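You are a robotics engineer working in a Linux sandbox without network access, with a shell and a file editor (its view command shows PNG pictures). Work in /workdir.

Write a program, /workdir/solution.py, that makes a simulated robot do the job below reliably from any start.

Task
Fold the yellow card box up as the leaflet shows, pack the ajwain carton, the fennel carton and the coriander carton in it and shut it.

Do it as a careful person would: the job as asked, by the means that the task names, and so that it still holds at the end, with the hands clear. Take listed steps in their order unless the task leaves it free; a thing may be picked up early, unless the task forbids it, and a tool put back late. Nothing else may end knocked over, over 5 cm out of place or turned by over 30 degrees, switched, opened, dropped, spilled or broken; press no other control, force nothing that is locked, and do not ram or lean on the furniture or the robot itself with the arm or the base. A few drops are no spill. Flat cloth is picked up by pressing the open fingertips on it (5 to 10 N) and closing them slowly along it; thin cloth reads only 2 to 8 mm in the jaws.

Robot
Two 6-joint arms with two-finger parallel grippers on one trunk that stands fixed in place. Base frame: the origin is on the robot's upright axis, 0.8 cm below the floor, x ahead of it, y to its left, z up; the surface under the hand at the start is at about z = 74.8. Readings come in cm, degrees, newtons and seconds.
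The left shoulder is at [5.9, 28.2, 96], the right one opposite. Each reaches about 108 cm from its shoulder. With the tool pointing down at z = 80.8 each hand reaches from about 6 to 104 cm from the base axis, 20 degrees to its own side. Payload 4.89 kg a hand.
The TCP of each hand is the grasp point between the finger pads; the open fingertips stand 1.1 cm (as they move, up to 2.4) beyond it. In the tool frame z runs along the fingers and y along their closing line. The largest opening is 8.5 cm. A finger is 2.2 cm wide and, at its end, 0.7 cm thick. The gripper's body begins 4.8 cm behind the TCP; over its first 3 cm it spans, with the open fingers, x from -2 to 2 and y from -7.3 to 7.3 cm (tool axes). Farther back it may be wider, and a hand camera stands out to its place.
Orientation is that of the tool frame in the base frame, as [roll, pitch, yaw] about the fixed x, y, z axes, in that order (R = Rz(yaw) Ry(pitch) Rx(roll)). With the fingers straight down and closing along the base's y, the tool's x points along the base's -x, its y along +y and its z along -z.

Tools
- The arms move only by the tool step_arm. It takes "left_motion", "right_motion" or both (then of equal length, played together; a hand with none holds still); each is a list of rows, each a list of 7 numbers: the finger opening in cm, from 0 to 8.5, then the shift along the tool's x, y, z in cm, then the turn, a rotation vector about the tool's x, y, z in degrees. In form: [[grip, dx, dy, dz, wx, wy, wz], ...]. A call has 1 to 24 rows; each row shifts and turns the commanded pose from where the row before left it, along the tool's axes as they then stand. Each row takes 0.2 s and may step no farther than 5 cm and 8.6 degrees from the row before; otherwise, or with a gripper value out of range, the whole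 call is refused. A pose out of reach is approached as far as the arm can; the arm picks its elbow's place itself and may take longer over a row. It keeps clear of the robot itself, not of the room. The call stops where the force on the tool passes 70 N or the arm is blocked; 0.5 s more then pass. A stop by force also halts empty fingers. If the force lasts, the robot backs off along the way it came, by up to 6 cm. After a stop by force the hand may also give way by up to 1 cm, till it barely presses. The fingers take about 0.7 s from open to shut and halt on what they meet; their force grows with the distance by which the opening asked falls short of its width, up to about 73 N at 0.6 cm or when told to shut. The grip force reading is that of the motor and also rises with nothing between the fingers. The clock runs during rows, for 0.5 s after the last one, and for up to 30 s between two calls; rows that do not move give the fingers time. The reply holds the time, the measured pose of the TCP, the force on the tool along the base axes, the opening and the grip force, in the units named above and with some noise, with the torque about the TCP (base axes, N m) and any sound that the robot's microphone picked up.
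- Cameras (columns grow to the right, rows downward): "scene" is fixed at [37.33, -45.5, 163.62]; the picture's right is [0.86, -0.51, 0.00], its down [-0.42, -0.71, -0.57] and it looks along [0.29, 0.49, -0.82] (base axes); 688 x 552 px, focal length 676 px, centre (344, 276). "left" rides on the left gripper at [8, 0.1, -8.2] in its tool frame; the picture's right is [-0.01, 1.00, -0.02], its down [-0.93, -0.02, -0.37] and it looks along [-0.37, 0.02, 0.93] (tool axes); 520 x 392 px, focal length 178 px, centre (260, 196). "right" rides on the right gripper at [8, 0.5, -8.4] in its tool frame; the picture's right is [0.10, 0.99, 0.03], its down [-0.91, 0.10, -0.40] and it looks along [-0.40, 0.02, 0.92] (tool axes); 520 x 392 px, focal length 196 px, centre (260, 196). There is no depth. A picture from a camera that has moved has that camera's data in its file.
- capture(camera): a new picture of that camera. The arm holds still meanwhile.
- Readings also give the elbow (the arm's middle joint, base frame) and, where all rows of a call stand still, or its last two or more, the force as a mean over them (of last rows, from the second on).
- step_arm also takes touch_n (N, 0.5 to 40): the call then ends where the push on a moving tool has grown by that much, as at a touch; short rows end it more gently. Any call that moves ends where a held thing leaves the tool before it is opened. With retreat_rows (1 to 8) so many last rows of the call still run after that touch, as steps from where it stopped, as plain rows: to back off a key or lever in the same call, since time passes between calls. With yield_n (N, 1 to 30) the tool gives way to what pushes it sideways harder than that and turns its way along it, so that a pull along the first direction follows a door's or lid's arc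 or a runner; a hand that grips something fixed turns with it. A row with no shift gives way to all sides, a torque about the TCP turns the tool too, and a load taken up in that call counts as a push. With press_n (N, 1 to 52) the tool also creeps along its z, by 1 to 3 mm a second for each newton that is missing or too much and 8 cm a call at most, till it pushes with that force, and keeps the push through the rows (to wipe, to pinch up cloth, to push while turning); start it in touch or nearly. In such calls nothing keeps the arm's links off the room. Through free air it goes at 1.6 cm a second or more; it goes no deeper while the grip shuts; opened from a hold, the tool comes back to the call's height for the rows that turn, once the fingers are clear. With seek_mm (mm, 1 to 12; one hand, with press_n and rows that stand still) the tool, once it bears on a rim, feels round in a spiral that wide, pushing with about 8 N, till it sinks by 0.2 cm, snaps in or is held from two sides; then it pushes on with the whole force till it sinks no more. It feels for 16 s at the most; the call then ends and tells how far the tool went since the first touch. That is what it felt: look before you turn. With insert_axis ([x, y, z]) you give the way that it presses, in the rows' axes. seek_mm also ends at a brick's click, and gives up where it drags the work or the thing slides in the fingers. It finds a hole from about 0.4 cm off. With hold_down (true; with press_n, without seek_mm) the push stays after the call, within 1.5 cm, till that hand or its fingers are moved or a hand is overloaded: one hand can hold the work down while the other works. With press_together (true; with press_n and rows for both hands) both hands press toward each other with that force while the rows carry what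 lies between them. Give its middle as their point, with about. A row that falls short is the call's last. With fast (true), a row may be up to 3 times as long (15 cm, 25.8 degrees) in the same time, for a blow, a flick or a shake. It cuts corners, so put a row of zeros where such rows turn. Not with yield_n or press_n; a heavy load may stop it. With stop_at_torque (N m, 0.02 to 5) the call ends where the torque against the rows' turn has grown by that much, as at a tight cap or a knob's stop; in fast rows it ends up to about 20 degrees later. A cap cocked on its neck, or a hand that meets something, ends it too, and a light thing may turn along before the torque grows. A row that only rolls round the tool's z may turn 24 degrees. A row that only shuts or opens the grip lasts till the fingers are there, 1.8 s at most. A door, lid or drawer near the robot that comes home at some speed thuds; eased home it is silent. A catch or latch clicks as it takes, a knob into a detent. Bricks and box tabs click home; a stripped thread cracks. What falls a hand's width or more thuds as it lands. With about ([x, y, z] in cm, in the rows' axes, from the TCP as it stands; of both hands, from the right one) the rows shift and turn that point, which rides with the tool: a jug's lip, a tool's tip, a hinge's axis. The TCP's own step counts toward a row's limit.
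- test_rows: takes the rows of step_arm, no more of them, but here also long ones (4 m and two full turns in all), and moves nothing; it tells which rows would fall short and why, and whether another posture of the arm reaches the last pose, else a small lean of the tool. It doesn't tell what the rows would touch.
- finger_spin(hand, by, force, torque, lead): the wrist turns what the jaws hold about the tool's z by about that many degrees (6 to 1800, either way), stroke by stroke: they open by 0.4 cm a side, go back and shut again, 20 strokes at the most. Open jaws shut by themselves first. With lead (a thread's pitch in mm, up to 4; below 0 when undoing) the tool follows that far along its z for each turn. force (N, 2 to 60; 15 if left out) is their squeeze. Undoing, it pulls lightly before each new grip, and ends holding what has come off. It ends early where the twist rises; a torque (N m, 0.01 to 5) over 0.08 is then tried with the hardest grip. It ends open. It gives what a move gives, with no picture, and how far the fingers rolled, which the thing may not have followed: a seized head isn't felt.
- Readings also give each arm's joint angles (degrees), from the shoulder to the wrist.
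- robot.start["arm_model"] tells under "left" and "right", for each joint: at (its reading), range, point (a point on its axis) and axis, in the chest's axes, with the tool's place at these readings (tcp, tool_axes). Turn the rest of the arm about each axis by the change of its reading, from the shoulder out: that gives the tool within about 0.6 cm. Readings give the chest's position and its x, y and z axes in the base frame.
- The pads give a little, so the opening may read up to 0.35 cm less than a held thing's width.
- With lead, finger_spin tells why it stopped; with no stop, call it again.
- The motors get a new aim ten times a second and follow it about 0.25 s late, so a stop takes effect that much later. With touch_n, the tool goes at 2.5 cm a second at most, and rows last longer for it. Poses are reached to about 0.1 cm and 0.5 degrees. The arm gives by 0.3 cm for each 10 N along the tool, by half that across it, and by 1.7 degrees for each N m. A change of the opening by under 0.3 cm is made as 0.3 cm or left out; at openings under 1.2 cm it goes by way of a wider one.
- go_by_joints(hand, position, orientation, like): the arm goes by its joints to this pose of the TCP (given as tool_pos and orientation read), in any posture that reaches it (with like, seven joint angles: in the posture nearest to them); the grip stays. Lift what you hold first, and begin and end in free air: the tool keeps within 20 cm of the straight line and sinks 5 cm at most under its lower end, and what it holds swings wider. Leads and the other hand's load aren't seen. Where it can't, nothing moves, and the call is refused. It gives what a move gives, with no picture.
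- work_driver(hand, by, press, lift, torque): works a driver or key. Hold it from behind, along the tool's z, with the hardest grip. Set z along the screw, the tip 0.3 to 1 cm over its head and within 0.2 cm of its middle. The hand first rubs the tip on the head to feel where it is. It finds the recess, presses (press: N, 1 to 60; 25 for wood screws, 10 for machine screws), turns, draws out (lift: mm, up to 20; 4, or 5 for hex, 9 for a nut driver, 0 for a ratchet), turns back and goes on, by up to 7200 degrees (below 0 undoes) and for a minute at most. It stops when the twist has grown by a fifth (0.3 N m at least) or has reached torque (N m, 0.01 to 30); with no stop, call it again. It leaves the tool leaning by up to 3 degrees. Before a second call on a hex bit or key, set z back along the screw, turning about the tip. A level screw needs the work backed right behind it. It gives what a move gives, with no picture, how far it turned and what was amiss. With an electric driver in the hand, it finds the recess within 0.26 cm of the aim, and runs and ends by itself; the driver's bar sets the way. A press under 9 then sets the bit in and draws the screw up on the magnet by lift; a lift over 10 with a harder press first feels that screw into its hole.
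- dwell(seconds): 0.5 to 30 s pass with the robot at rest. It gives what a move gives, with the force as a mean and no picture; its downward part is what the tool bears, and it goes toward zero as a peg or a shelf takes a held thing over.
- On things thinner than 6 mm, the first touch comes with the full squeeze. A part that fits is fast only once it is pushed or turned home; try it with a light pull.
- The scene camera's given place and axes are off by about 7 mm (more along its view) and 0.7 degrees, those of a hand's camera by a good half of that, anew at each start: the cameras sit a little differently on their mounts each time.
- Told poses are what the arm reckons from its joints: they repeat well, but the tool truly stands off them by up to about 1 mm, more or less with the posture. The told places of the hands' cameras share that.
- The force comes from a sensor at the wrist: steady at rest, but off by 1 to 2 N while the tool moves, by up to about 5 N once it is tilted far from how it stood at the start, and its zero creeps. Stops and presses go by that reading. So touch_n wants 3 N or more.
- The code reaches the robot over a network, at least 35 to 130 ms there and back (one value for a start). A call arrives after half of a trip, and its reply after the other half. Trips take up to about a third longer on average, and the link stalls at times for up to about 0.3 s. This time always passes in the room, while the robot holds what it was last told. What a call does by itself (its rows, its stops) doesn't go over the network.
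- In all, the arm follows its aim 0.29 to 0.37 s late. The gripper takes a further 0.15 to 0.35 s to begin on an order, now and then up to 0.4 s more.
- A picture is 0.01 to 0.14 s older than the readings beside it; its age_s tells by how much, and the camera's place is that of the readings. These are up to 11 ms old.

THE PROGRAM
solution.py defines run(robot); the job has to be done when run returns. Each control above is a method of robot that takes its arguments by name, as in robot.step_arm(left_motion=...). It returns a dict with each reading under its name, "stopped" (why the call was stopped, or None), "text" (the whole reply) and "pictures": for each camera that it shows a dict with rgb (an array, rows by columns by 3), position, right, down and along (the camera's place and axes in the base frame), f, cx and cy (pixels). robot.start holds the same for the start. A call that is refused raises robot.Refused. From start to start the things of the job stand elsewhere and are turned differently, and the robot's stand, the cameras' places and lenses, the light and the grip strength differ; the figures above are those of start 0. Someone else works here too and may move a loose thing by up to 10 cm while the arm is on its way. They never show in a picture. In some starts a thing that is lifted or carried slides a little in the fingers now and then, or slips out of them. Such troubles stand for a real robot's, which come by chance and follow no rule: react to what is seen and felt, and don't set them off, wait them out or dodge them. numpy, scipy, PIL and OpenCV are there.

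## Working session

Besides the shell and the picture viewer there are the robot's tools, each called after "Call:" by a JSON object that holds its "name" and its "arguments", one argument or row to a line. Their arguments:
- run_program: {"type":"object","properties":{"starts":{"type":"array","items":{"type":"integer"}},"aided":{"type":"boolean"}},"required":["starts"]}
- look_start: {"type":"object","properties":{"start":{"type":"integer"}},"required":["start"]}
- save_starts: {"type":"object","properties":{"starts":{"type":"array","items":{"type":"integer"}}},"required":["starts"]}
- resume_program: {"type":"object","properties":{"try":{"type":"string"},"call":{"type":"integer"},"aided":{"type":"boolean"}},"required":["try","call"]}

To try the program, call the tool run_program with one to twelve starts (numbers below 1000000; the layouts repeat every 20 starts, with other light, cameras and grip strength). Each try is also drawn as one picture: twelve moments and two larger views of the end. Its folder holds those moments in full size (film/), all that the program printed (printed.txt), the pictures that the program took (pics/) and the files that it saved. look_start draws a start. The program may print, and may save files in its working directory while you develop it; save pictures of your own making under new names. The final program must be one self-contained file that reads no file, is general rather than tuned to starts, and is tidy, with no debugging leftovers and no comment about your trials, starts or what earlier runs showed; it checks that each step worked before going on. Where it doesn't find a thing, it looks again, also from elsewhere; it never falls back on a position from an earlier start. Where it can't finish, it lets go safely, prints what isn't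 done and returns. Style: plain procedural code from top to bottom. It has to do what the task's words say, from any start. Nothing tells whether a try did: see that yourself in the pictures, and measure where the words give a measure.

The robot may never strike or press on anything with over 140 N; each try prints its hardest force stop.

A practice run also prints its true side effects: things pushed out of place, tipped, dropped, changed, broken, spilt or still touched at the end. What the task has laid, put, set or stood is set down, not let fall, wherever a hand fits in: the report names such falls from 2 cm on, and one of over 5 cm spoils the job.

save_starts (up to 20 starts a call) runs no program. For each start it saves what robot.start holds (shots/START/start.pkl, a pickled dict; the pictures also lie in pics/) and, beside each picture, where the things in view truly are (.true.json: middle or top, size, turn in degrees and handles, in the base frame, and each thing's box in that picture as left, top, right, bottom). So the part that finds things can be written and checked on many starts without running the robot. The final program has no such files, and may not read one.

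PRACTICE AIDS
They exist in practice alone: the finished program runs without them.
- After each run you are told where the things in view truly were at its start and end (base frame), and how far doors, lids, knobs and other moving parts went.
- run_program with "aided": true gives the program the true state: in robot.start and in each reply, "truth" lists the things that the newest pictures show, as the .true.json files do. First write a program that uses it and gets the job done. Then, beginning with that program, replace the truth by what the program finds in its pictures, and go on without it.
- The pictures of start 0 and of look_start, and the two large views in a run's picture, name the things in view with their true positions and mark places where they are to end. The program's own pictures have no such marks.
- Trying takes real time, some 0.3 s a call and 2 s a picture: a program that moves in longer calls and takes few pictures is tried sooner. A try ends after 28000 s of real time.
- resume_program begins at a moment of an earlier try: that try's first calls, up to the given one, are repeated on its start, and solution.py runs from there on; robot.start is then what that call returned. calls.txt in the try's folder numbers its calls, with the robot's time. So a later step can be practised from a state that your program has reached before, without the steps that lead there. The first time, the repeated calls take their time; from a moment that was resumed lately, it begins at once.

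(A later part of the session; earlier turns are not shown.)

```bash
cd /workdir && cat dev/v.py
```

```text
# The blank, lying flat in its own frame: x across, y from the front wall to the lid.
# Each panel has its parent and its outline; the first two corners are the ends of its crease.
CARD = 0.3
PANELS = {
    "base": (None, [(9.15, -8.65), (9.15, 8.65), (-9.15, 8.65), (-9.15, -8.65)]),
    "front wall": ("base", [(9.15, -8.65), (-9.15, -8.65), (-9.15, -13.45), (9.15, -13.45)]),
    "wall top": ("front wall", [(9.15, -13.45), (-9.15, -13.45), (-9.15, -14.15), (9.15, -14.15)]),
    "inner wall": ("wall top", [(8.85, -14.15), (-8.85, -14.15), (-8.62, -18.75), (-6.9, -18.75), (-6.7, -19.05), (-3.5, -19.05),
                                (-3.3, -18.75), (3.3, -18.75), (3.5, -19.05), (6.7, -19.05), (6.9, -18.75), (8.62, -18.75)]),
    "back wall": ("base", [(-9.15, 8.65), (9.15, 8.65), (9.15, 13.45), (-9.15, 13.45)]),
    "lid": ("back wall", [(-8.7, 13.45), (8.7, 13.45), (8.7, 29.78), (-8.7, 29.78)]),
    "flap": ("lid", [(-8.17, 29.78), (8.17, 29.78), (7.03, 33.71), (-7.03, 33.71)]),
    "far side": ("base", [(9.15, 8.32), (9.15, -8.32), (13.95, -8.32), (13.95, 8.32)]),
    "far front ear": ("far side", [(13.77, -8.32), (9.5, -8.32), (9.5, -14.3), (12.8, -14.3), (13.77, -12.3)]),
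    "far back ear": ("far side", [(9.5, 8.32), (13.77, 8.32), (13.77, 11.9), (12.8, 13.87), (9.5, 13.87)]),
    "far wing": ("lid", [(8.7, 29.12), (8.7, 13.89), (9.55, 14.2), (10.2, 14.75), (11.25, 15.92), (12.64, 18.45), (12.64, 27.47)]),
}
for name, (parent, outline) in list(PANELS.items()):
    if name.startswith("far"):
        PANELS[name.replace("far", "near")] = (parent.replace("far", "near"), [(-x, y) for x, y in outline[1::-1] + outline[:1:-1]])
CREASES = list(PANELS)[1:]
# Each thing stands out from the table by one colour channel against another.
CHANNELS = {"box": (1, 2), "ajwain": (2, 1), "fennel": (1, 0), "coriander": (0, 1)}
CARTONS = list(CHANNELS)[1:]
MOUNT = {(hand, k): spread for hand in HANDS for k, spread in enumerate((0.4, 0.4, 0.6, 0.5, 0.5, 0.5))}
CELL = 0.5
GRID = np.stack(np.meshgrid(np.arange(20, 115, CELL), np.arange(-75, 85, CELL), indexing="ij"), -1)


def view(name, picture):
    """A hand camera's picture, made ready for measuring."""
    rgb = cv2.GaussianBlur(np.asarray(picture["rgb"], np.float32), (0, 0), 0.7)
    return dict(name=name, rgb=rgb, position=vec(*picture["position"]), f=picture["f"], centre=vec(picture["cx"], picture["cy"]),
                axes=np.column_stack([picture["right"], picture["down"], picture["along"]]),
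                hands=np.vstack([hand_spheres((*measured(h), opening(h))) for h in HANDS]))


def hidden(shot, points):
    """Which of the points lie behind a hand in the picture."""
    rays, centres = points - shot["position"], shot["hands"][:, :3] - shot["position"]
    far = np.linalg.norm(rays, axis=-1, keepdims=True)
    ahead = rays / far @ centres.T
    tangent = (centres ** 2).sum(1) - shot["hands"][:, 3] ** 2
    return ((tangent > 0) & (ahead > 0) & (ahead < far) & (ahead ** 2 > tangent)).any(-1)


def shade(shot, thing):
    """How much each pixel has the thing's colour; the white print on a carton is filled in."""
    if thing not in shot:
        more, less = (shot["rgb"][..., k] for k in CHANNELS[thing])
        shot[thing] = (more - less) / 100
        if thing != "box":
            size = int(np.clip(2 * shot["f"] / (shot["position"][2] - S["box"]["z"]), 5, 30)) * 2 + 1
            patch = cv2.getStructuringElement(cv2.MORPH_ELLIPSE, (size, size))
            shot[thing] = cv2.morphologyEx(2 * (more - less) / (more + less + 60), cv2.MORPH_CLOSE, patch)
    return shot[thing]


def camera(shot, state):
    off = vec(*(state.get((shot["name"], k), S["mount"].get((shot["name"], k), 0)) for k in range(6)))
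    return shot["position"] + shot["axes"] @ off[:3], shot["axes"] @ rot(off[3:])


def project(shot, points, state={}):
    eye, axes = camera(shot, state)
    p = (points - eye) @ axes
    return shot["centre"] + shot["f"] * p[..., :2] / np.maximum(p[..., 2:], 0.5)


def sample(image, pixels):
    """The picture's values at a table of pixels; NaN outside it."""
    pixels = pixels.astype(np.float32)
    values = cv2.remap(image, pixels[..., 0], pixels[..., 1], cv2.INTER_LINEAR)
    values[((pixels < 1) | (pixels > vec(*image.shape[1::-1]) - 2)).any(-1)] = np.nan
    return values


def panels(state):
    """The middle plane of each panel in the box frame: its corners and the normal of its inner face."""
    placed, out = {None: (np.eye(3), UP * CARD / 2)}, {}
    for name, (parent, outline) in PANELS.items():
        corners = np.c_[outline, np.zeros(len(outline))]
        turn, shift = placed[parent]
        if parent and state[name]:
            fold = rot(np.sign(corners[1] - corners[0]) * state[name])
            turn, shift = turn @ fold, shift + turn @ (corners[0] - fold @ corners[0])
        placed[name] = turn, shift
        out[name] = corners @ turn.T + shift, turn[:, 2]
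    return out


def faces(state, eye):
    """The thing's faces that are turned to the eye, in the base frame."""
    origin, axes = vec(state["x"], state["y"], state["z"]), rot(UP * state["yaw"])
    eye = (eye - origin) @ axes
    if state["thing"] == "box":
        out = [corners + normal * np.sign((eye - corners[0]) @ normal) * CARD / 2 for corners, normal in panels(state).values()]
    else:
        half = vec(state["length"], state["width"], state["height"]) / 2
        square = vec([1, -1, -1], [1, 1, -1], [1, 1, 1], [1, -1, 1])
        out = [np.roll(square, k, 1) * half * np.sign(eye) + UP * half[2] for k in range(3)]
    return [origin + face @ axes.T for face in out]


def face_at(shot, state, outlines, pixels):
    """Which of the faces shows at each pixel; -1 for none."""
    eye, axes = camera(shot, state)
    rays = np.c_[(pixels - shot["centre"]) / shot["f"], np.ones(len(pixels))] @ axes.T
    nearest, depth = np.full(len(pixels), -1), np.full(len(pixels), np.inf)
    for k, face in enumerate(outlines):
        u = face[1] - face[0]
        normal = np.cross(u, face[2] - face[1])
        plane = np.c_[u, np.cross(normal, u)]
        far = (face[0] - eye) @ normal / (rays @ normal + 1e-12)
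        a = (face - eye) @ plane - (rays * far[:, None] @ plane)[:, None]
        b = np.roll(a, 1, 1)
        crossings = ((a[..., 1] > 0) != (b[..., 1] > 0)) & ((a[..., 0] * b[..., 1] > a[..., 1] * b[..., 0]) == (b[..., 1] > a[..., 1]))
        hit = (crossings.sum(1) % 2 == 1) & (far > 0) & (far < depth)
        nearest[hit], depth[hit] = k, far[hit]
    return nearest


def edge_points(shot, state):
    """Points on the edges that should show in a picture, as weights on the faces' corners, with their outward normals there."""
    outlines = faces(state, shot["position"])
    corners = np.vstack(outlines)
    rows, first = [], 0
    for k, face in enumerate(outlines):
        for i, length in enumerate(np.linalg.norm(np.roll(face, -1, 0) - face, axis=1)):
            n = int(length / 0.6)
            rows += [(k, first + i, first + (i + 1) % len(face), k > 0 and i > 0, (t + 0.5) / n) for t in range(n)]
        first += len(face)
    rows = np.array(rows)
    face, start, end, cut = rows[:, :4].T.astype(int)
    weights = np.eye(first)[start] * (1 - rows[:, 4:]) + np.eye(first)[end] * rows[:, 4:]
    pixels = project(shot, weights @ corners, state)
    along = project(shot, weights @ corners + 0.01 * (corners[end] - corners[start]), state) - pixels
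    normals = along[:, ::-1] * (1, -1) / (np.linalg.norm(along, axis=1, keepdims=True) + 1e-9)
    one, other = face_at(shot, state, outlines, np.vstack([pixels - 2.5 * normals, pixels + 2.5 * normals])).reshape(2, -1)
    normals[one != face] *= -1
    beyond = np.where(one == face, other, one)
    shows = beyond < 0
    if state["thing"] == "box":
        parents = np.array([list(PANELS).index(parent or "base") for parent, _ in PANELS.values()])
        raised = (weights @ corners)[:, 2] > state["z"] + 1.5
        shows |= (cut > 0) & raised & (parents[beyond] != face)
    shows &= ~hidden(shot, weights @ corners)
    keep = shows & ((one == face) != (other == face)) & (abs(pixels / shot["centre"] - 1) < 0.97).all(1)
    return weights[keep], pixels[keep], normals[keep], face[keep], beyond[keep] >= 0


def edge_steps(shot, thing, pixels, normals, within, reach):
    """The fall of the thing's colour across each edge point, at each whole pixel up to reach from it."""
    line = pixels[:, None] + np.arange(-reach - 1, reach + 2)[:, None] * normals[:, None]
    across = normals[:, None, ::-1] * (1.5, -1.5)
    falls = [sample(shade(shot, thing), line + k * across) for k in (-1, 0, 1)]
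    falls = np.nan_to_num([f[:, :-2] - f[:, 2:] for f in falls])
    return np.where(within[:, None], abs(falls.mean(0)), falls.mean(0)) - falls.std(0)


def find_edges(shot, state, reach):
    weights, pixels, normals, face, within = edge_points(shot, state)
    if not len(face):
        return weights, pixels, normals, np.zeros(0), np.zeros(0), face
    falls = edge_steps(shot, state["thing"], pixels, normals, within, reach + 1)
    offsets = np.arange(-reach, reach + 1)
    best = (falls[:, 1:-1] * (1 - 0.5 * (offsets / reach) ** 2)).argmax(1)
    before, peak, after = (falls[np.arange(len(best)), best + k] for k in range(3))
    off = offsets[best] + np.clip((after - before) / 2 / np.maximum(2 * peak - before - after, 1e-6), -0.5, 0.5)
    trust = np.clip(peak / 0.06 - 0.4, 0, 1) * (peak >= np.maximum(before, after))
    return weights, pixels + off[:, None] * normals, normals, trust, off, face


def fit(shots, state, spreads, reaches=(12, 6, 3, 2)):
    """Moves the given values of the state, each within about its spread, till the thing's edges lie on those in the pictures."""
    keys, spread = list(spreads), vec(*spreads.values())
    prior = vec(*(state[k] if k in state else S["mount"][k] for k in keys))
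    change = np.zeros(len(keys))

    def changed(by):
        return {**state, **dict(zip(keys, prior + by * spread))}

    def misses(by):
        moved = changed(by)
        return np.concatenate([((project(shot, weights @ np.vstack(faces(moved, shot["position"])), moved) - targets) * normals).sum(1)
                               for shot, (weights, targets, normals, *_) in zip(shots, found)])

    for reach in reaches:
        found = [find_edges(shot, changed(change), reach) for shot in shots]
        trust = np.concatenate([f[3] for f in found])
        miss = misses(change)
        slopes = np.column_stack([(misses(change + 1e-4 * unit) - miss) / 1e-4 for unit in np.eye(len(keys))])
        step = np.zeros(len(keys))
        for scale in np.geomspace(reach / 1.5, 0.25 + reach / 8, 8):
            weighted = slopes.T * trust / (1 + ((miss + slopes @ step) / scale) ** 2) ** 2 / (2 + reach)
            step = -np.linalg.solve(weighted @ slopes + np.eye(len(keys)), weighted @ miss + change)
        change += step
    return changed(change)


def agreement(shots, state, parts=None):
    """The share of the thing's edges, or of those of some panels, that the pictures show where the state has them."""
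    hits = []
    for shot in shots:
        *_, trust, off, face = find_edges(shot, state, 3)
        chosen = np.isin(face, [list(PANELS).index(p) for p in parts]) if parts else face >= 0
        hits += list((trust * (abs(off) < 1.3))[chosen])
    return sum(hits) / (len(hits) + 3)


def plan_view(shot, image, height):
    """A picture's values as seen from above, on GRID at that height; NaN where it doesn't show them."""
    points = np.dstack([GRID, np.full(GRID.shape[:2], height)])
    return np.where(hidden(shot, points), np.nan, sample(image, project(shot, points)))


def search(shots, state, count=2):
    """The likeliest places and turns of a thing anywhere on the table."""
    box = state["thing"] == "box"
    height = state["z"] + (CARD if box else state["height"])
    plans = np.array([plan_view(shot, shade(shot, state["thing"]), height) for shot in shots])
    plan = np.clip(np.nansum(plans, 0) / np.maximum(np.isfinite(plans).sum(0), 1), 0, None)
    size = 80 if box else 16
    outlines = faces({**state, "x": 0, "y": 0, "yaw": 0}, vec(1, 1, 1000))
    best = []
    for yaw in range(-180, 180 if box else 0, 6):
        inside = np.zeros((2 * size + 1, 2 * size + 1), np.float32)
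        for face in outlines:
            cv2.fillPoly(inside, [np.round((face @ rot(UP * yaw).T)[:, 1::-1] / CELL + size).astype(np.int32)], 1)
        rim = cv2.dilate(inside, cv2.getStructuringElement(cv2.MORPH_ELLIPSE, (11, 11) if box else (7, 7))) - inside
        score = cv2.filter2D(plan, -1, inside / inside.sum() - rim / rim.sum(), borderType=cv2.BORDER_REPLICATE)
        if not box:
            score[on_table(GRID @ (1, 1j)) < 0] = 0
        x, y = GRID.reshape(-1, 2)[score.argmax()]
        best.append((score.max(), {**state, "x": x, "y": y, "yaw": yaw}))
    peaks = [b for k, b in enumerate(best) if b[0] >= max(best[k - 1][0], best[(k + 1) % len(best)][0])]
    return [b[1] for b in sorted(peaks, key=lambda b: -b[0])[:count]]


def find_border(plans, centre, headings, distances, length):
    """The straight piece of line at which the wood's colour ends, as its middle and its outward direction."""
    best = -np.inf, None, None
    for out in turned(headings):
        spots = centre + out * (distances[:, None] + 1j * np.arange(-45, 46))
        cells = (np.dstack([spots.real, spots.imag]) - GRID[0, 0])[..., ::-1] / CELL
        falls = 0
        for plan in plans:
            warmth = sample(plan, cells)
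            fall = np.minimum(warmth[:-6] - warmth[6:], 1.5 * (warmth[2:-4] - warmth[4:-2]))
            falls += np.clip(np.nan_to_num(fall), -0.1, 0.15)
        score = cv2.blur(falls, (length, 1), borderType=cv2.BORDER_CONSTANT)
        if score.max() > best[0]:
            best = score.max(), spots[3:-3].flat[score.argmax()], out
    return best[1:]


def place(state):
    return complex(state["x"], state["y"])


def survey_table(shots):
    """Finds the table's front edge, its right end and the foot of the leaflet."""
    centre, turn = place(S["box"]), turned(S["box"]["yaw"])
    covered = beside_blank((GRID @ (1, 1j) - centre) / turn) < 1
    plans = []
    for shot in shots:
        red, blue = shot["rgb"][..., 0], shot["rgb"][..., 2]
        plans.append(np.where(covered, np.nan, plan_view(shot, (red - blue) / (red + blue + 60), S["box"]["z"])))
    S["front"] = find_border(plans, 60 + 5j, np.arange(155, 206), np.arange(-10, 36, CELL), 81)
    heading = np.angle(-S["front"][1], deg=True)
    S["leaflet"] = find_border(plans, centre + 7j * turn, heading + np.arange(-20, 21), np.arange(8, 55, CELL), 43)
    S["end"] = find_border(plans, 70, heading + np.arange(-92, -87), np.arange(15, 72, CELL), 51)


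def beside_blank(spots):
    """How far spots of the box frame lie outside the flat blank."""
    return np.minimum(np.maximum(abs(spots.real) - 13.95, abs(spots.imag - 7.4) - 21.7),
                      np.maximum(abs(spots.real) - 8.85, abs(spots.imag - 7.3) - 26.4))


def on_table(spots):
    """How far spots lie inside the table's edges."""
    return np.minimum(*(((middle - spots) / out).real for middle, out in (S["front"], S["end"])))


def leaflet_gap(spots, height=0.0):
    """How far points lie from the leaflet, which leans back from its foot."""
    behind = (spots - S["leaflet"][0]) / S["leaflet"][1]
    return np.maximum(height * cosd(54) - behind.real * sind(54), np.maximum(abs(behind.imag) - 21.5, height - 27))


def evidence(shots, state):
    """The edge points that the pictures bear out, less a share of those that they should."""
    found = [find_edges(shot, state, 3) for shot in shots]
    return sum((trust * np.exp(-(off / 2) ** 2) - 0.3).sum() for *_, trust, off, _ in found)


def best_fit(shots, guesses, spreads):
    return max((fit(shots, guess, spreads, (16, 10, 6, 3, 2)) for guess in guesses), key=lambda state: evidence(shots, state))


def nudged(state, shift, turn=0):
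    return {**state, "x": state["x"] + shift.real, "y": state["y"] + shift.imag, "yaw": state["yaw"] + turn}


def pictures(*hands):
    wait(0.5)
    return [view(hand, grab(hand)) for hand in hands]  # DEV
    return [view(hand, S["robot"].capture(camera=hand)["pictures"][hand]) for hand in hands]


def set_box(state):
    S["mount"].update({key: state.pop(key) for key in MOUNT if key in state})
    state["yaw"] = np.angle(turned(state["yaw"]), deg=True)
    S.update(box=state, origin=vec(state["x"], state["y"], state["z"]), axes=rot(UP * state["yaw"]))


def locate_box(shots, loose={}):
    """Brings the box's place, and the values named as loose, up to date; returns whether the pictures show it."""
    spreads = {"x": 2, "y": 2, "yaw": 6, **loose}
    before = S["box"]  # DEV
    box = fit(shots, S["box"], spreads, (10, 6, 3, 2))
    if agreement(shots, box) < 0.45:
        shifts = [0j, *(5 * turned(np.arange(0, 360, 60))), *(9 * turned(np.arange(15, 360, 30)))]
        nearby = [nudged(S["box"], shift, turn) for shift in shifts for turn in (-18, 0, 18)]
        box = best_fit(shots, [box] + search(shots, S["box"]) + nearby * int(S["box"]["near side"] > 10), spreads)
    note(shots, before, box, loose)  # DEV
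    if agreement(shots, box) < 0.3:
        return False
    set_box(box)
    return True


def locate_carton(shots, name):
    """Brings a carton's place and size up to date; returns whether the pictures show it."""
    carton = search(shots, dict(thing=name, z=S["box"]["z"], length=9.6, width=4.0, height=2.2), 1)[0]
    carton["z"] += CARD * (abs(place(carton) - place(S["box"])) < 9)
    guesses = [nudged(carton, along * turned(carton["yaw"])) for along in (-1.6, 0, 1.6)]
    spreads = dict(x=1, y=1, yaw=8, length=0.6, width=0.3, height=0.1)
    carton = best_fit(shots, guesses, spreads)
    if agreement(shots, carton) < 0.6:
        carton = best_fit(shots, [carton] + [{**guess, "width": 2.2, "height": 4.0} for guess in guesses], spreads)
    note(shots, guesses[1], carton, {})  # DEV
    if agreement(shots, carton) < 0.5:
        return False
    S["cartons"][name] = carton
    return True
```

```bash
cd /workdir && cat dev/p.py
```

```text
def lookout(hand, ahead=58, aside=38, spin=0):
    return vec(ahead, HANDS[hand] * aside, S["box"]["z"] + 32), aim(HANDS[hand] * spin), 8.5


def seek_box(loose={}):
    """Looks for the box from high up, from one place after another."""
    for ahead, aside, spin in ((58, 32, 0), (60, 24, -70), (68, 45, -30), (48, 30, 30)):
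        go({hand: [lookout(hand, ahead, aside, spin)] for hand in HANDS})
        if locate_box(pictures(*HANDS), loose):
            return
    raise RuntimeError("the box is not to be seen")


def seek_carton(name):
    for ahead, aside, spin in ((64, 12, -70), (48, 25, 0), (72, 30, 40), (62, -8, -90), (56, 40, -110)):
        go({"left": [lookout("left", 55, 55)], "right": [lookout("right", ahead, aside, spin)]})
        if locate_carton(pictures("right"), name):
            return
    raise RuntimeError(f"the {name} carton is not to be seen")


def survey():
    """Finds the blank, the table's height and edges, the leaflet and the cartons, and how the cameras sit."""
    set_box(dict(thing="box", x=65, y=10, z=74.0, yaw=0, **dict.fromkeys(CREASES, 0.0)))
    shots = [view(hand, S["robot"].start["pictures"][hand]) for hand in HANDS]
    for left, right in (((60, 40, 0), (50, 26, 0)), ((58, 28, -70), (64, 16, -70))):
        go({"left": [lookout("left", *left)], "right": [lookout("right", *right)]})
        shots += pictures(*HANDS)
    set_box(best_fit(shots, search(shots, S["box"]), dict(x=3, y=3, z=2, yaw=6)))
    if not locate_box(shots, {"z": 1, **MOUNT}):
        seek_box({"z": 2})
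    hand, other = sorted(HANDS, key=lambda h: np.linalg.norm(S["shoulder"][h] - S["origin"]))
    above = lambda z: tip_pose((0, 3, z), (-S["box"]["yaw"] - 50 * HANDS[hand], 0, 0), 4)
    go({hand: [above(12), above(2.5)], other: [lookout(other)]})
    if not go({hand: [above(-2)]}, 0.2, touch_n=4):
        raise RuntimeError("the table is not where it was seen")
    set_box({**S["box"], "z": S["box"]["z"] + tip_now(hand)[2] - CARD})
    set_box(fit(shots, S["box"], {"x": 2, "y": 2, "yaw": 6, **MOUNT}, (8, 5, 3, 2, 2)))
    go({hand: [above(15), lookout(hand)]})
    survey_table(shots)
    S["cartons"] = {}
    for name in CARTONS:
        if not locate_carton(shots[1::2], name):
            seek_carton(name)
    if not locate_box(pictures(*HANDS)):
        seek_box()


def slack(hand, pose, shift=0j, turn=1 + 0j):
    """What a pose leaves to spare of the arm's reach and of the gap to the leaflet, once it is turned and shifted on the table."""
    p, axes, _ = pose
    shoulder, along = S["shoulder"][hand], complex(*axes[:2, 2]) * turn
    wrist = shift + turn * complex(*p[:2]) - 24.2 * along - complex(*shoulder[:2])
    ahead = np.sqrt(np.maximum(abs(wrist) ** 2 - 13.4 ** 2, 1))
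    heading = wrist / (ahead - 13.4j * HANDS[hand])
    last_link = -axes[2, 2] + 1j * (along / heading).real
    stretch = abs(ahead + 1j * (p[2] - 24.2 * axes[2, 2] - shoulder[2]) - 10 * last_link / abs(last_link))
    gaps = [leaflet_gap(shift + turn * complex(x, y), z - S["box"]["z"]) - radius for x, y, z, radius in hand_spheres(pose)]
    return np.min([81 - stretch] + gaps, 0)


def carton_pose(carton, way, height, grip):
    """The pose with the fingertips on either side of a carton, that high above its foot."""
    axes = aim(*way)
    return vec(carton["x"], carton["y"], carton["z"] + height) - axes[:, 2] * tip_length(carton["width"]), axes, grip


def carton_outline(carton):
    corners = np.outer((1, -1), carton["length"] * vec(-0.5, 0, 0.5) + 0.5j * carton["width"]).ravel()
    return place(carton) + turned(carton["yaw"]) * corners


def choose_grasp(carton):
    options = []
    for hand, side in HANDS.items():
        toward = turned(np.angle(complex(*S["shoulder"][hand][:2]) - place(carton), deg=True))
        for spin in np.arange((carton["yaw"] + 130) % 180 - 130, 130, 180):
            for lean in (0, 4, 8, 12):
                way = (spin, lean * toward.real, lean * toward.imag)
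                spare = min(slack(hand, carton_pose(carton, way, height, carton["width"] + 1.4)) for height in (0.8, 8))
                options.append((min(spare, 0.8) - 0.04 * lean - 0.001 * abs(spin + 40 * side) - 0.2 * side, hand, way))
    return max(options)[1:]


def make_room(hand, spots):
    """A pose for the other hand that is out of the way while this one works at those spots."""
    other = "left" if hand == "right" else "right"
    return {other: [lookout(other, 55, max(40, max(np.imag(spots) * HANDS[other]) + 38))]}


def squeeze():
    return S["reply"][S["carrier"] + "_finger_force"]


def pick_carton(name):
    """Takes hold of a carton, closing in small steps till it is just felt; returns whether that worked."""
    carton = S["cartons"][name]
    hand, way = choose_grasp(carton)
    S["carrier"] = hand
    hover = carton_pose(carton, way, 8, 8.5)
    high = hover[0] + UP * 10 + 0.05 * (S["shoulder"][hand] - hover[0]), *hover[1:]
    far = np.linalg.norm(hover[0] - S["pose"][hand][0]) > 12
    go({hand: [high] * int(far) + [hover], **make_room(hand, [place(carton), place(S["box"])])})
    if not locate_carton(pictures(hand), name):
        go({hand: [high]})
        seek_carton(name)
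        return False
    seen = S["cartons"][name]
    twist = (seen["yaw"] - way[0] + 90) % 180 - 90
    if abs(place(seen) - place(carton)) > 2 or abs(twist) > 12:
        return False
    at = lambda height, grip: carton_pose(seen, (way[0] + twist, *way[1:]), height, grip)
    wide = seen["width"] + 1.2
    go({hand: [at(8, wide), at(seen["height"] + 0.8, wide)]})
    shots = pictures(hand)
    log("  near", name, round(agreement(shots, fit(shots, seen, dict(x=0.3, y=0.3, z=0.2, yaw=2), (10, 6, 3))), 2))  # DEV
    if agreement(shots, fit(shots, seen, dict(x=0.3, y=0.3, z=0.2, yaw=2), (10, 6, 3))) > 0.25:
        if not go({hand: [at(0.8, wide)]}, 0.5, touch_n=4):
            for grip in min(seen["width"], S.get("felt", 8) + 0.04) - np.arange(0, 0.5, 0.04):
                go({hand: [at(0.8, grip + 0.45), at(0.8, grip)]})
                log(f"  grip {grip:.2f} {squeeze()}")  # DEV
                if squeeze() > 1.5:
                    S["felt"] = max(grip, S.get("felt", 0))
                    return True
    go({hand: [shifted(hand, (0, 0, 0), wide), at(8, wide)]})
    return False


def move_carton(name, spot, spin, into_box=False):
    """Sets a carton down at a spot, its length along the given spin of the hand, and makes sure that it lies there."""
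    for _ in range(7):
        if not pick_carton(name):
            continue
        hand, carton = S["carrier"], S["cartons"][name]
        grip, S["events"] = S["pose"][hand][2], ""
        there = {**carton, "x": spot.real, "y": spot.imag, "z": S["box"]["z"] + CARD * into_box}
        at = lambda height, wider=0, shift=0j: carton_pose(nudged(there, shift), (spin, 0, 0), height, grip + wider)
        if not into_box:
            path = [shifted(hand, UP * 3.3), at(4.1)]
        elif abs(place(carton) - place(S["box"])) < 19 or local(vec(carton["x"], carton["y"], 0))[1] > -14:
            path = [shifted(hand, UP * 6), at(6.5)]
        else:
            path = [shifted(hand, UP * 3.3), at(3.8, 0, -17 * turned(spin)), at(6.5, 0, -16 * turned(spin)), at(6.5)]
        go({hand: path}, 2.5)
        log(f"  carried {squeeze()}")  # DEV
        if "held thing left" not in S["events"]:
            go({hand: [at(0.8)]}, 0.5, touch_n=4)
        go({hand: [shifted(hand, (0, 0, 0), grip + 0.6), at(7, 0.6), at(13, 8.5 - grip)]})
        if not locate_carton(pictures(hand), name):
            seek_carton(name)
        miss = (place(S["cartons"][name]) - spot) / turned(spin)
        if abs(miss.real) < 1.5 and abs(miss.imag) < 0.6 and abs(sind(S["cartons"][name]["yaw"] - spin)) < 0.15:
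            return
    raise RuntimeError(f"the {name} carton could not be set down in its place")


def room(needs, centre, turn):
    """What the box would leave to spare at other places: for the hands' poses, and for spots that have to be on the table."""
    poses, spots = needs
    by = turn / turned(S["box"]["yaw"])
    spare = [slack(hand, pose, centre - by * place(S["box"]), by) for hand, pose in poses]
    spare += [measure(centre + turn * spot) for spot in spots for measure in (on_table, leaflet_gap)]
    return np.min(spare + [(18 - abs(np.angle(turn, deg=True))) / 2, centre.imag + 4], 0)


def carton_room(centre, turn, names=CARTONS):
    return np.min([beside_blank((spot - centre) / turn) for name in names for spot in carton_outline(S["cartons"][name])], 0)


def best_place(needs, least_gap=-np.inf):
    """The place and turn for the box with enough to spare, at least that gap to the cartons and a short way to go."""
    x, y, yaw = (v.ravel() for v in np.mgrid[50:85:0.5, -5:30:1.0, -16:17:2.0])
    centre, turn = x + 1j * y, turned(yaw)
    way = abs(centre - place(S["box"])) + 15 * abs(turn - turned(S["box"]["yaw"]))
    gap = carton_room(centre, turn)
    k = np.argmax(np.minimum(room(needs, centre, turn), 3) + 0.03 * np.clip(gap, -8, 5) - 0.02 * way - 100 * (gap < least_gap))
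    return centre[k], turn[k]


def park_carton(name, centre, turn):
    """Puts a carton where it is clear of the blank, as that lies now and as it is to lie."""
    spots = GRID[::2, ::2].reshape(-1, 2) @ (1, 1j)
    clear = np.minimum(beside_blank((spots - centre) / turn) - 3, beside_blank((spots - place(S["box"])) / turned(S["box"]["yaw"])))
    spare = [on_table(spots) - 7, leaflet_gap(spots) - 12, clear - 7]
    spare += [abs(spots - spot) - 7.5 for other in CARTONS if other != name for spot in carton_outline(S["cartons"][other])]
    for hand in ("right", choose_grasp(S["cartons"][name])[0]):
        spare.append(23 - abs(abs(spots - complex(*S["shoulder"][hand][:2])) - 62))
    score = 10 * np.minimum(np.min(spare, 0), 0) + np.minimum(clear, 20) - 0.1 * abs(spots - centre + 30j) - 10 * (spots.imag > centre.imag)
    move_carton(name, spots[score.argmax()], np.angle(-S["front"][1], deg=True))


def push_arcs():
    """Pushes with two fingertips on an edge, which the blank follows without slipping: the spot and inward direction
    of the edge, and the shift and turn of the box frame along the way."""
    edges = [(-19.05j, 1j), (33.71j, -1j)]
    edges += [(complex(side * x, y), -side) for side in (1, -1) for x, y in ((13.9, -8), (13.95, -1), (13.9, 6.5), (12.64, 23))]
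    middle, gyration, travel = 7j, 17.5, np.r_[0:8:1.0, 8:29:2.0]
    rows = [(spot, inward, inward * turned(slant), spot + 1j * inward * offset - middle)
            for spot, inward in edges for slant in (-12, 0, 12) for offset in (-2.5, 0, 2.5)]
    spot, inward, way, arm = np.array(rows).T[..., None]
    angle = (np.conj(arm) * way).imag / gyration ** 2 * travel
    turn = np.exp(1j * angle)
    return spot, inward, middle + way * travel * np.exp(0.5j * angle) * np.sinc(angle / 2 / np.pi) - turn * middle, turn


def blank_room(centre, turn):
    """How far the sliding blank is from the leaflet, the cartons and from tipping off the table."""
    corners = [complex(side * x, y) for side in (1, -1) for x, y in ((8.8, -19), (13.8, -14), (14, 12), (12.7, 28), (7, 33.7))]
    foot, out = S["leaflet"]
    spare = [leaflet_gap(centre + turn * corner) for corner in corners]
    spare += [beside_blank((foot + end * out - centre) / turn) for end in (-21.5j, 21.5j)]
    middle = centre + 6.5j * turn
    return np.min(spare + [carton_room(centre, turn), on_table(middle) - 6, 25 - ((middle - foot) / out).imag], 0)


def pusher_room(spot, across):
    """What each hand has to spare at the spots, its fingers spread along the given direction, both on the table or both beyond it."""
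    fingers = np.array([spot + 4 * across, spot - 4 * across])
    inside = on_table(fingers)
    spare = [np.maximum(inside.min(0) - 1.8, -inside.max(0) - 3.5), *(leaflet_gap(fingers) - 2)]
    spare += [leaflet_gap(spot + knuckle * across, 4) - 3 for knuckle in (7, -7)]
    spare += [abs(fingers - p).min(0) - 3.5 for carton in S["cartons"].values() for p in carton_outline(carton)]
    return np.array([np.minimum(np.min(spare, 0), 28.5 - abs(abs(spot - complex(*S["shoulder"][hand][:2])) - 61)) for hand in HANDS])


def plan_push(needs, goal, goal_turn):
    """The first of a short series of pushes to a place with enough room: the hand, its spots and its ways; None if there is none."""
    spot, inward, shift, twist = push_arcs()
    start, start_turn = place(S["box"]), turned(S["box"]["yaw"])
    enough, margin = min(room(needs, goal, goal_turn), 3) - 0.8, min(blank_room(start, start_turn) - 0.1, 1)
    beam, visited = [(start, start_turn, 0, None)], []
    for depth in range(10):
        centre, turn = (np.array([node[k] for node in beam])[:, None, None] for k in (0, 1))
        centre, turn = centre + turn * shift, turn * twist
        able = pusher_room(centre + turn * (spot - 1.4 * inward), 1j * inward * turn) > min(depth, 0.7)
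        able = np.logical_and.accumulate(able & (blank_room(centre, turn) > margin), -1)
        nodes = np.argwhere(able.any(0))
        centre, turn = centre[able.any(0)], turn[able.any(0)]
        cost = abs(centre - goal + 6.5j * (turn - goal_turn)) + 30 * abs(np.angle(turn / goal_turn))
        near = np.flatnonzero(cost < 25)
        spare = np.minimum(room(needs, centre[near], turn[near]), carton_room(centre[near], turn[near]) - 1.5)
        cost[near] = np.where(spare > enough, -100 - 3 * np.minimum(spare, 3.5), cost[near])
        effort = np.array([node[2] for node in beam])[nodes[:, 0]] + 0.15 * nodes[:, 2]
        cost += effort
        cells = np.round(centre / 3) + 1000 * np.round(np.angle(turn) / 0.15)
        order = np.argsort(cost)
        order = order[~np.isin(cells[order], visited) | (cost[order] < 0)]
        chosen = order[np.sort(np.unique(cells[order], return_index=True)[1])[:100]]
        visited += list(cells[chosen])
        beam = [(centre[k], turn[k], effort[k], beam[parent][3] or (arc, step, able[:, parent, arc, step]))
                for k, (parent, arc, step) in zip(chosen, nodes[chosen])]
        if not beam:
            return None
        if cost.min() < 0:
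            arc, step, hands = beam[0][3]
            turns = start_turn * twist[arc, :step + 1]
            spots = start + start_turn * shift[arc, :step + 1] + turns * (spot[arc] - 1.1 * inward[arc])
            hand = max(np.array(list(HANDS))[hands], key=lambda h: HANDS[h] * (spots.imag.mean() - 5))
            S["depth"] = depth + 1  # DEV
            S["planned"] = start + start_turn * shift[arc, step], turns[-1]  # DEV
            return str(hand), spots, turns * inward[arc]
    return None


def push_blank(hand, spots, inward):
    spins = np.degrees(np.unwrap(np.angle(inward)))
    spins -= 180 * np.round(spins.mean() / 180)
    at = lambda spot, spin, z: (vec(spot.real, spot.imag, S["box"]["z"] + z + tip_length(7)), aim(spin), 7)
    first, last = spots[0] - 0.7 * inward[0], spots[-1] - 0.4 * inward[-1]
    home = 0.06 * (complex(*S["shoulder"][hand][:2]) - spots)
    go({hand: [at(first + home[0], spins[0], 16), at(first, spins[0], 6)], **make_room(hand, spots)})
    before = S["box"]
    if not locate_box(pictures(*HANDS)) or abs(place(S["box"]) - place(before)) + abs(S["box"]["yaw"] - before["yaw"]) / 4 < 1.5:
        go({hand: [at(first, spins[0], 1)]})
        go({hand: [at(first, spins[0], -1)]}, 0.25, touch_n=3)
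        press = {"press_n": 4} if on_table(first) > 0 else {}
        go({hand: [at(spot, spin, tip_now(hand)[2]) for spot, spin in zip(spots, spins)]}, 1.5, **press)
        resync(hand)
        go({hand: [at(last, spins[-1], 0.3), at(last, spins[-1], 6), at(last + home[-1], spins[-1], 16)]})
        log("  planned", np.round(S["planned"][0], 1), round(np.angle(S["planned"][1], deg=True)), S["depth"], hand)  # DEV


def place_blank():
    """Slides the blank to where both hands can work on it, after moving cartons that lie in the way."""
    for _ in range(16):
        needs = blank_needs()
        goal = best_place(needs)
        here = place(S["box"]), turned(S["box"]["yaw"])
        placed = room(needs, *here) > min(room(needs, *goal), 3) - 1.6
        log("  room", np.round(room(needs, *here), 1), np.round(room(needs, *goal), 1), goal[0], round(np.angle(goal[1], deg=True)))  # DEV
        in_way = [name for name in CARTONS if carton_room(*(here if placed else goal), [name]) < (2.5 if placed else 4.5)]
        if in_way:
            park_carton(in_way[0], *(here if placed else goal))
        elif placed:
            return
        else:
            push = plan_push(needs, *goal)
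            if push:
                push_blank(*push)
            else:
                park_carton(min(CARTONS, key=lambda name: carton_room(*here, [name])), *goal)
        seek_box()
    raise RuntimeError("the blank could not be brought within reach")
```

```bash
cd /workdir && sed -n '/^def shut_pose/,/^def run/p' old/dev2/s.py; ls runs | tail -20; cat runs/044*/log.txt; diff <(cat dev/m.py dev/v.py dev/p.py dev/s.py dev/dbg.py) solution.py | cut -c1-220; cat lg lk ed.py
```

```text
def shut_pose(wall, lid, along=8, gap=0.0, x=10.7, dip=0.1):
    """One fingertip on the lid's outer face, the other beside the far wing, at x and that far down it."""
    lean = np.interp(wall + lid, [30, 60, 90, 130, 180], [66, 65, 50, 30, 20])
    trailing = wall + lid + lean >= 180
    along -= 2.2 * trailing
    return corner_pose(on_lid(wall, lid, along, gap + 0.15) + (3.5, 0, 0), on_lid(wall, lid, along, gap - dip) + (x, 0, 0),
                       slope(-90 - lean), 1 if trailing else -1)


def shut_lid():
    """Swings the lid down, a finger on either side guiding its wings in, and tucks the flap in behind the front wall."""

    def funnel(z):
        p, axes, grip = tip_pose((-8.3, 2.8, z), (0, -36, 0), 0)
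        return p + 1.1 * axes[:, 0], axes, grip

    tuck = lambda y, z: tip_pose(vec(-3, y, z) - 0.7 * slope(50), (0, 0, -50), 0)
    look({"right": [over(0, -10, 15, 0)], "left": [lid_view()]})
    wall = S["box"]["back wall"]
    go({"right": [funnel(12.5), funnel(5.6)],
        "left": [tip_pose((0, 32, 25), (-45, 0, 20), 5), tip_pose((0, 34, 18), (-90, 0, 55), 5),
                 shut_pose(wall, 0, 21, 2.5), shut_pose(wall, 0, 14, 2)]})
    hold_down("right", 25)
    rep("hold")  # DEV
    wait(1); grab('right'); rep('hold')
    for stage in ((wall + 5, 0, 14), (55, 0, 12), (63, 0, 10), (72, 2), (80, 5), (90, 8), (90, 15), (90, 22)):
        go({"left": [shut_pose(*stage)]}); rep(stage,'left',-1); rep('')
    rep("22", "left", -1)  # DEV
    go({"left": [shut_pose(90, lid, x=x, dip=dip) for lid, x, dip in ((24, 10.5, 1.1), (26, 10.2, 2.2), (28, 9.5, 2.2), (30, 8.8, 2.2))]})
    go({"left": [shut_pose(90, lid, x=8.8, dip=2.2) for lid in (38, 42, 46, 52, 58)]})
    rep("58", "left", -1)  # DEV
    go({"left": [shut_pose(90, 60, x=10, dip=1.5), shut_pose(90, 64), shut_pose(90, 70)]})
    resync("right")
    go({"right": [shifted("right", (-2, 0, 2)), shifted("right", (-3, -12, 4)), tuck(-12, 9), tuck(-9.5, 8)]})
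    for y, z, lid in ((-6.6, 8, 73), (-6.9, 7.2, 77), (-7.2, 6.7, 81)):
        go({"right": [tuck(y, z)], "left": [shut_pose(90, lid)]})
        rep(lid, "left", -1)  # DEV
    go({"right": [tuck(-14, 10)]})
    go({"left": [shut_pose(90, lid) for lid in (84, 87, 89)]})
    rep("89", "left", -1)  # DEV
    look({"left": [shifted("left", UP * 8), over(3, 20, 18, -90)], "right": [over(0, -14, 14, 90)]},
         "lid", dict.fromkeys(CREASES, 90) | {"lid": 89})


def run(robot):
037_start20
037_start31
037_start33
037_start41
037_start53
037_start66
037_start87
038_start28
038_start3
039_start0
039_start1
039_start2
039_start3
039_start6
039_start7
040_start3
041_start3
042_start3
043_start3
044_start3
== 7 fold the wings and the flap t=377.2
387 134 l -6.77 20.82 11.65 g0.3 F-2,0,1 fw=89 wt=92 iw=87 fs=90 ffe=90 ns=90 nfe=90 nbe=86 nW=133 | 0.2 -0.0 0.6
[-0.03, -0.43, 0.12] 118.6 132.7
388 138 l -6.60 20.89 11.58 g0.3 F-3,0,1 f=-11 nW=137 | 0.2 -0.0 0.4
[0.07, -0.69, 0.11] 120.7 136.6
389 142 l -6.48 21.02 11.39 g0.3 F-4,1,1 f=-19 nW=140 | 0.2 -0.0 0.4
[0.13, -0.85, 0.08] 122.6 140.3
390 146 l -6.42 21.14 11.25 g0.4 F-7,1,0 l=-2 | 0.2 -0.1 0.4
[0.45, -1.43, -0.68] 123.6 141.4
405 end l -0.02 21.98 26.99 g8.5 F-1,1,-0 bw=37 f=-8 fbe=85 | 0.3 -0.1 0.5
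== done t=404.8
fw=89 wt=92 iw=87 bw=37 l=-3 f=-8 fs=90 fbe=85 ns=90 nbe=86 nW=84
1378a1379,1394
> LAST=7
> RESUME=b'gASVQQkAAAAAAABLB32UKIwFbW91bnSUfZQojARsZWZ0lEsAhpSMFm51bXB5Ll9jb3JlLm11bHRpYXJyYXmUjAZzY2FsYXKUk5SMBW51bXB5lIwFZHR5cGWUk5SMAmY4lImIh5RSlChLA4wBPJROTk5K/////0r/////SwB0lGJDCFZFO4sGA+Q/lIaUUpRoA0sBhpRoB2gNQwjiU
> def fold_lid():
>     name="near wing"
>     def at(angle,grip,off=0,r=3.4):
>         wall,lid=S["box"]["back wall"], S["box"]["lid"]; along=slope(wall+lid); sign=-1
>         out = vec(sign, 0, 0) * cosd(angle) + slope(wall + lid + 90) * sind(angle)
>         p,a,g=twist_pose(name,wall,lid,angle,grip,off)
>         return p+S["axes"]@out*(r-2.5),a,g
>     go({"left": [at(25, 6, 10), at(0, 6, 6), at(0, 6), at(0, 0)]})
>     go({"left": [at(a, 0) for a in np.linspace(0, 130, 20)[1:]]})
>     for a in (134,138,142,146,150,154,158):
>         go({"left":[at(a,0)]}); grab('right'); rep(a,'left'); log(S['reply']['left_ft_torque'],S['reply']['left_joint angles'][-1],D['T']['left lid wing']['now'])
>         if np.linalg.norm(S['reply']['left_ft_torque'])>1.6: break
>     wait(8)
>     go({"left": [at(a, 0) for a in np.linspace(a - 6, 88, 9)] + [at(88, 3.5), at(88, 3.5, 8), lid_view()]}); grab('left'); rep('end','left')
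#!/bin/bash
date; d=$(ls -d /workdir/runs/* | tail -1); echo $d; grep -v "STOP.*changed by as much" $d/log.txt | cut -c1-220
#!/usr/bin/env python3
# lk RUN start:look start:look ...
exec(open('/workdir/dev/vt.py').read()); ims=[]
for a in sys.argv[2:]:
    s,n=a.split(':'); d=load(f'{int(sys.argv[1]):03d}_start{s}',n)
    for sh in d['shots']: im=draw(sh,[d['after']],1); cv2.putText(im,a,(5,25),0,.7,(0,0,255),2); ims.append(im)
sheet(ims,min(len(ims),3 if len(ims) in(5,6,9) else 4))
def sub(f,*pairs):
    p=f'/workdir/dev/{f}.py'; s=open(p).read()
    for a,b in zip(pairs[::2],pairs[1::2]):
        assert s.count(a)==1,(s.count(a),a)
        s=s.replace(a,b)
    open(p,'w').write(s)
def fn(f,name,text):
    import re
    p=f'/workdir/dev/{f}.py'; s=open(p).read(); m=re.search(rf'^def {name}\(.*?(?=^def |\Z)',s,re.S|re.M)
    open(p,'w').write(s[:m.start()]+(text.strip('\n')+('\n\n\n' if m.end()<len(s) else '\n') if text else '')+s[m.end():])
```

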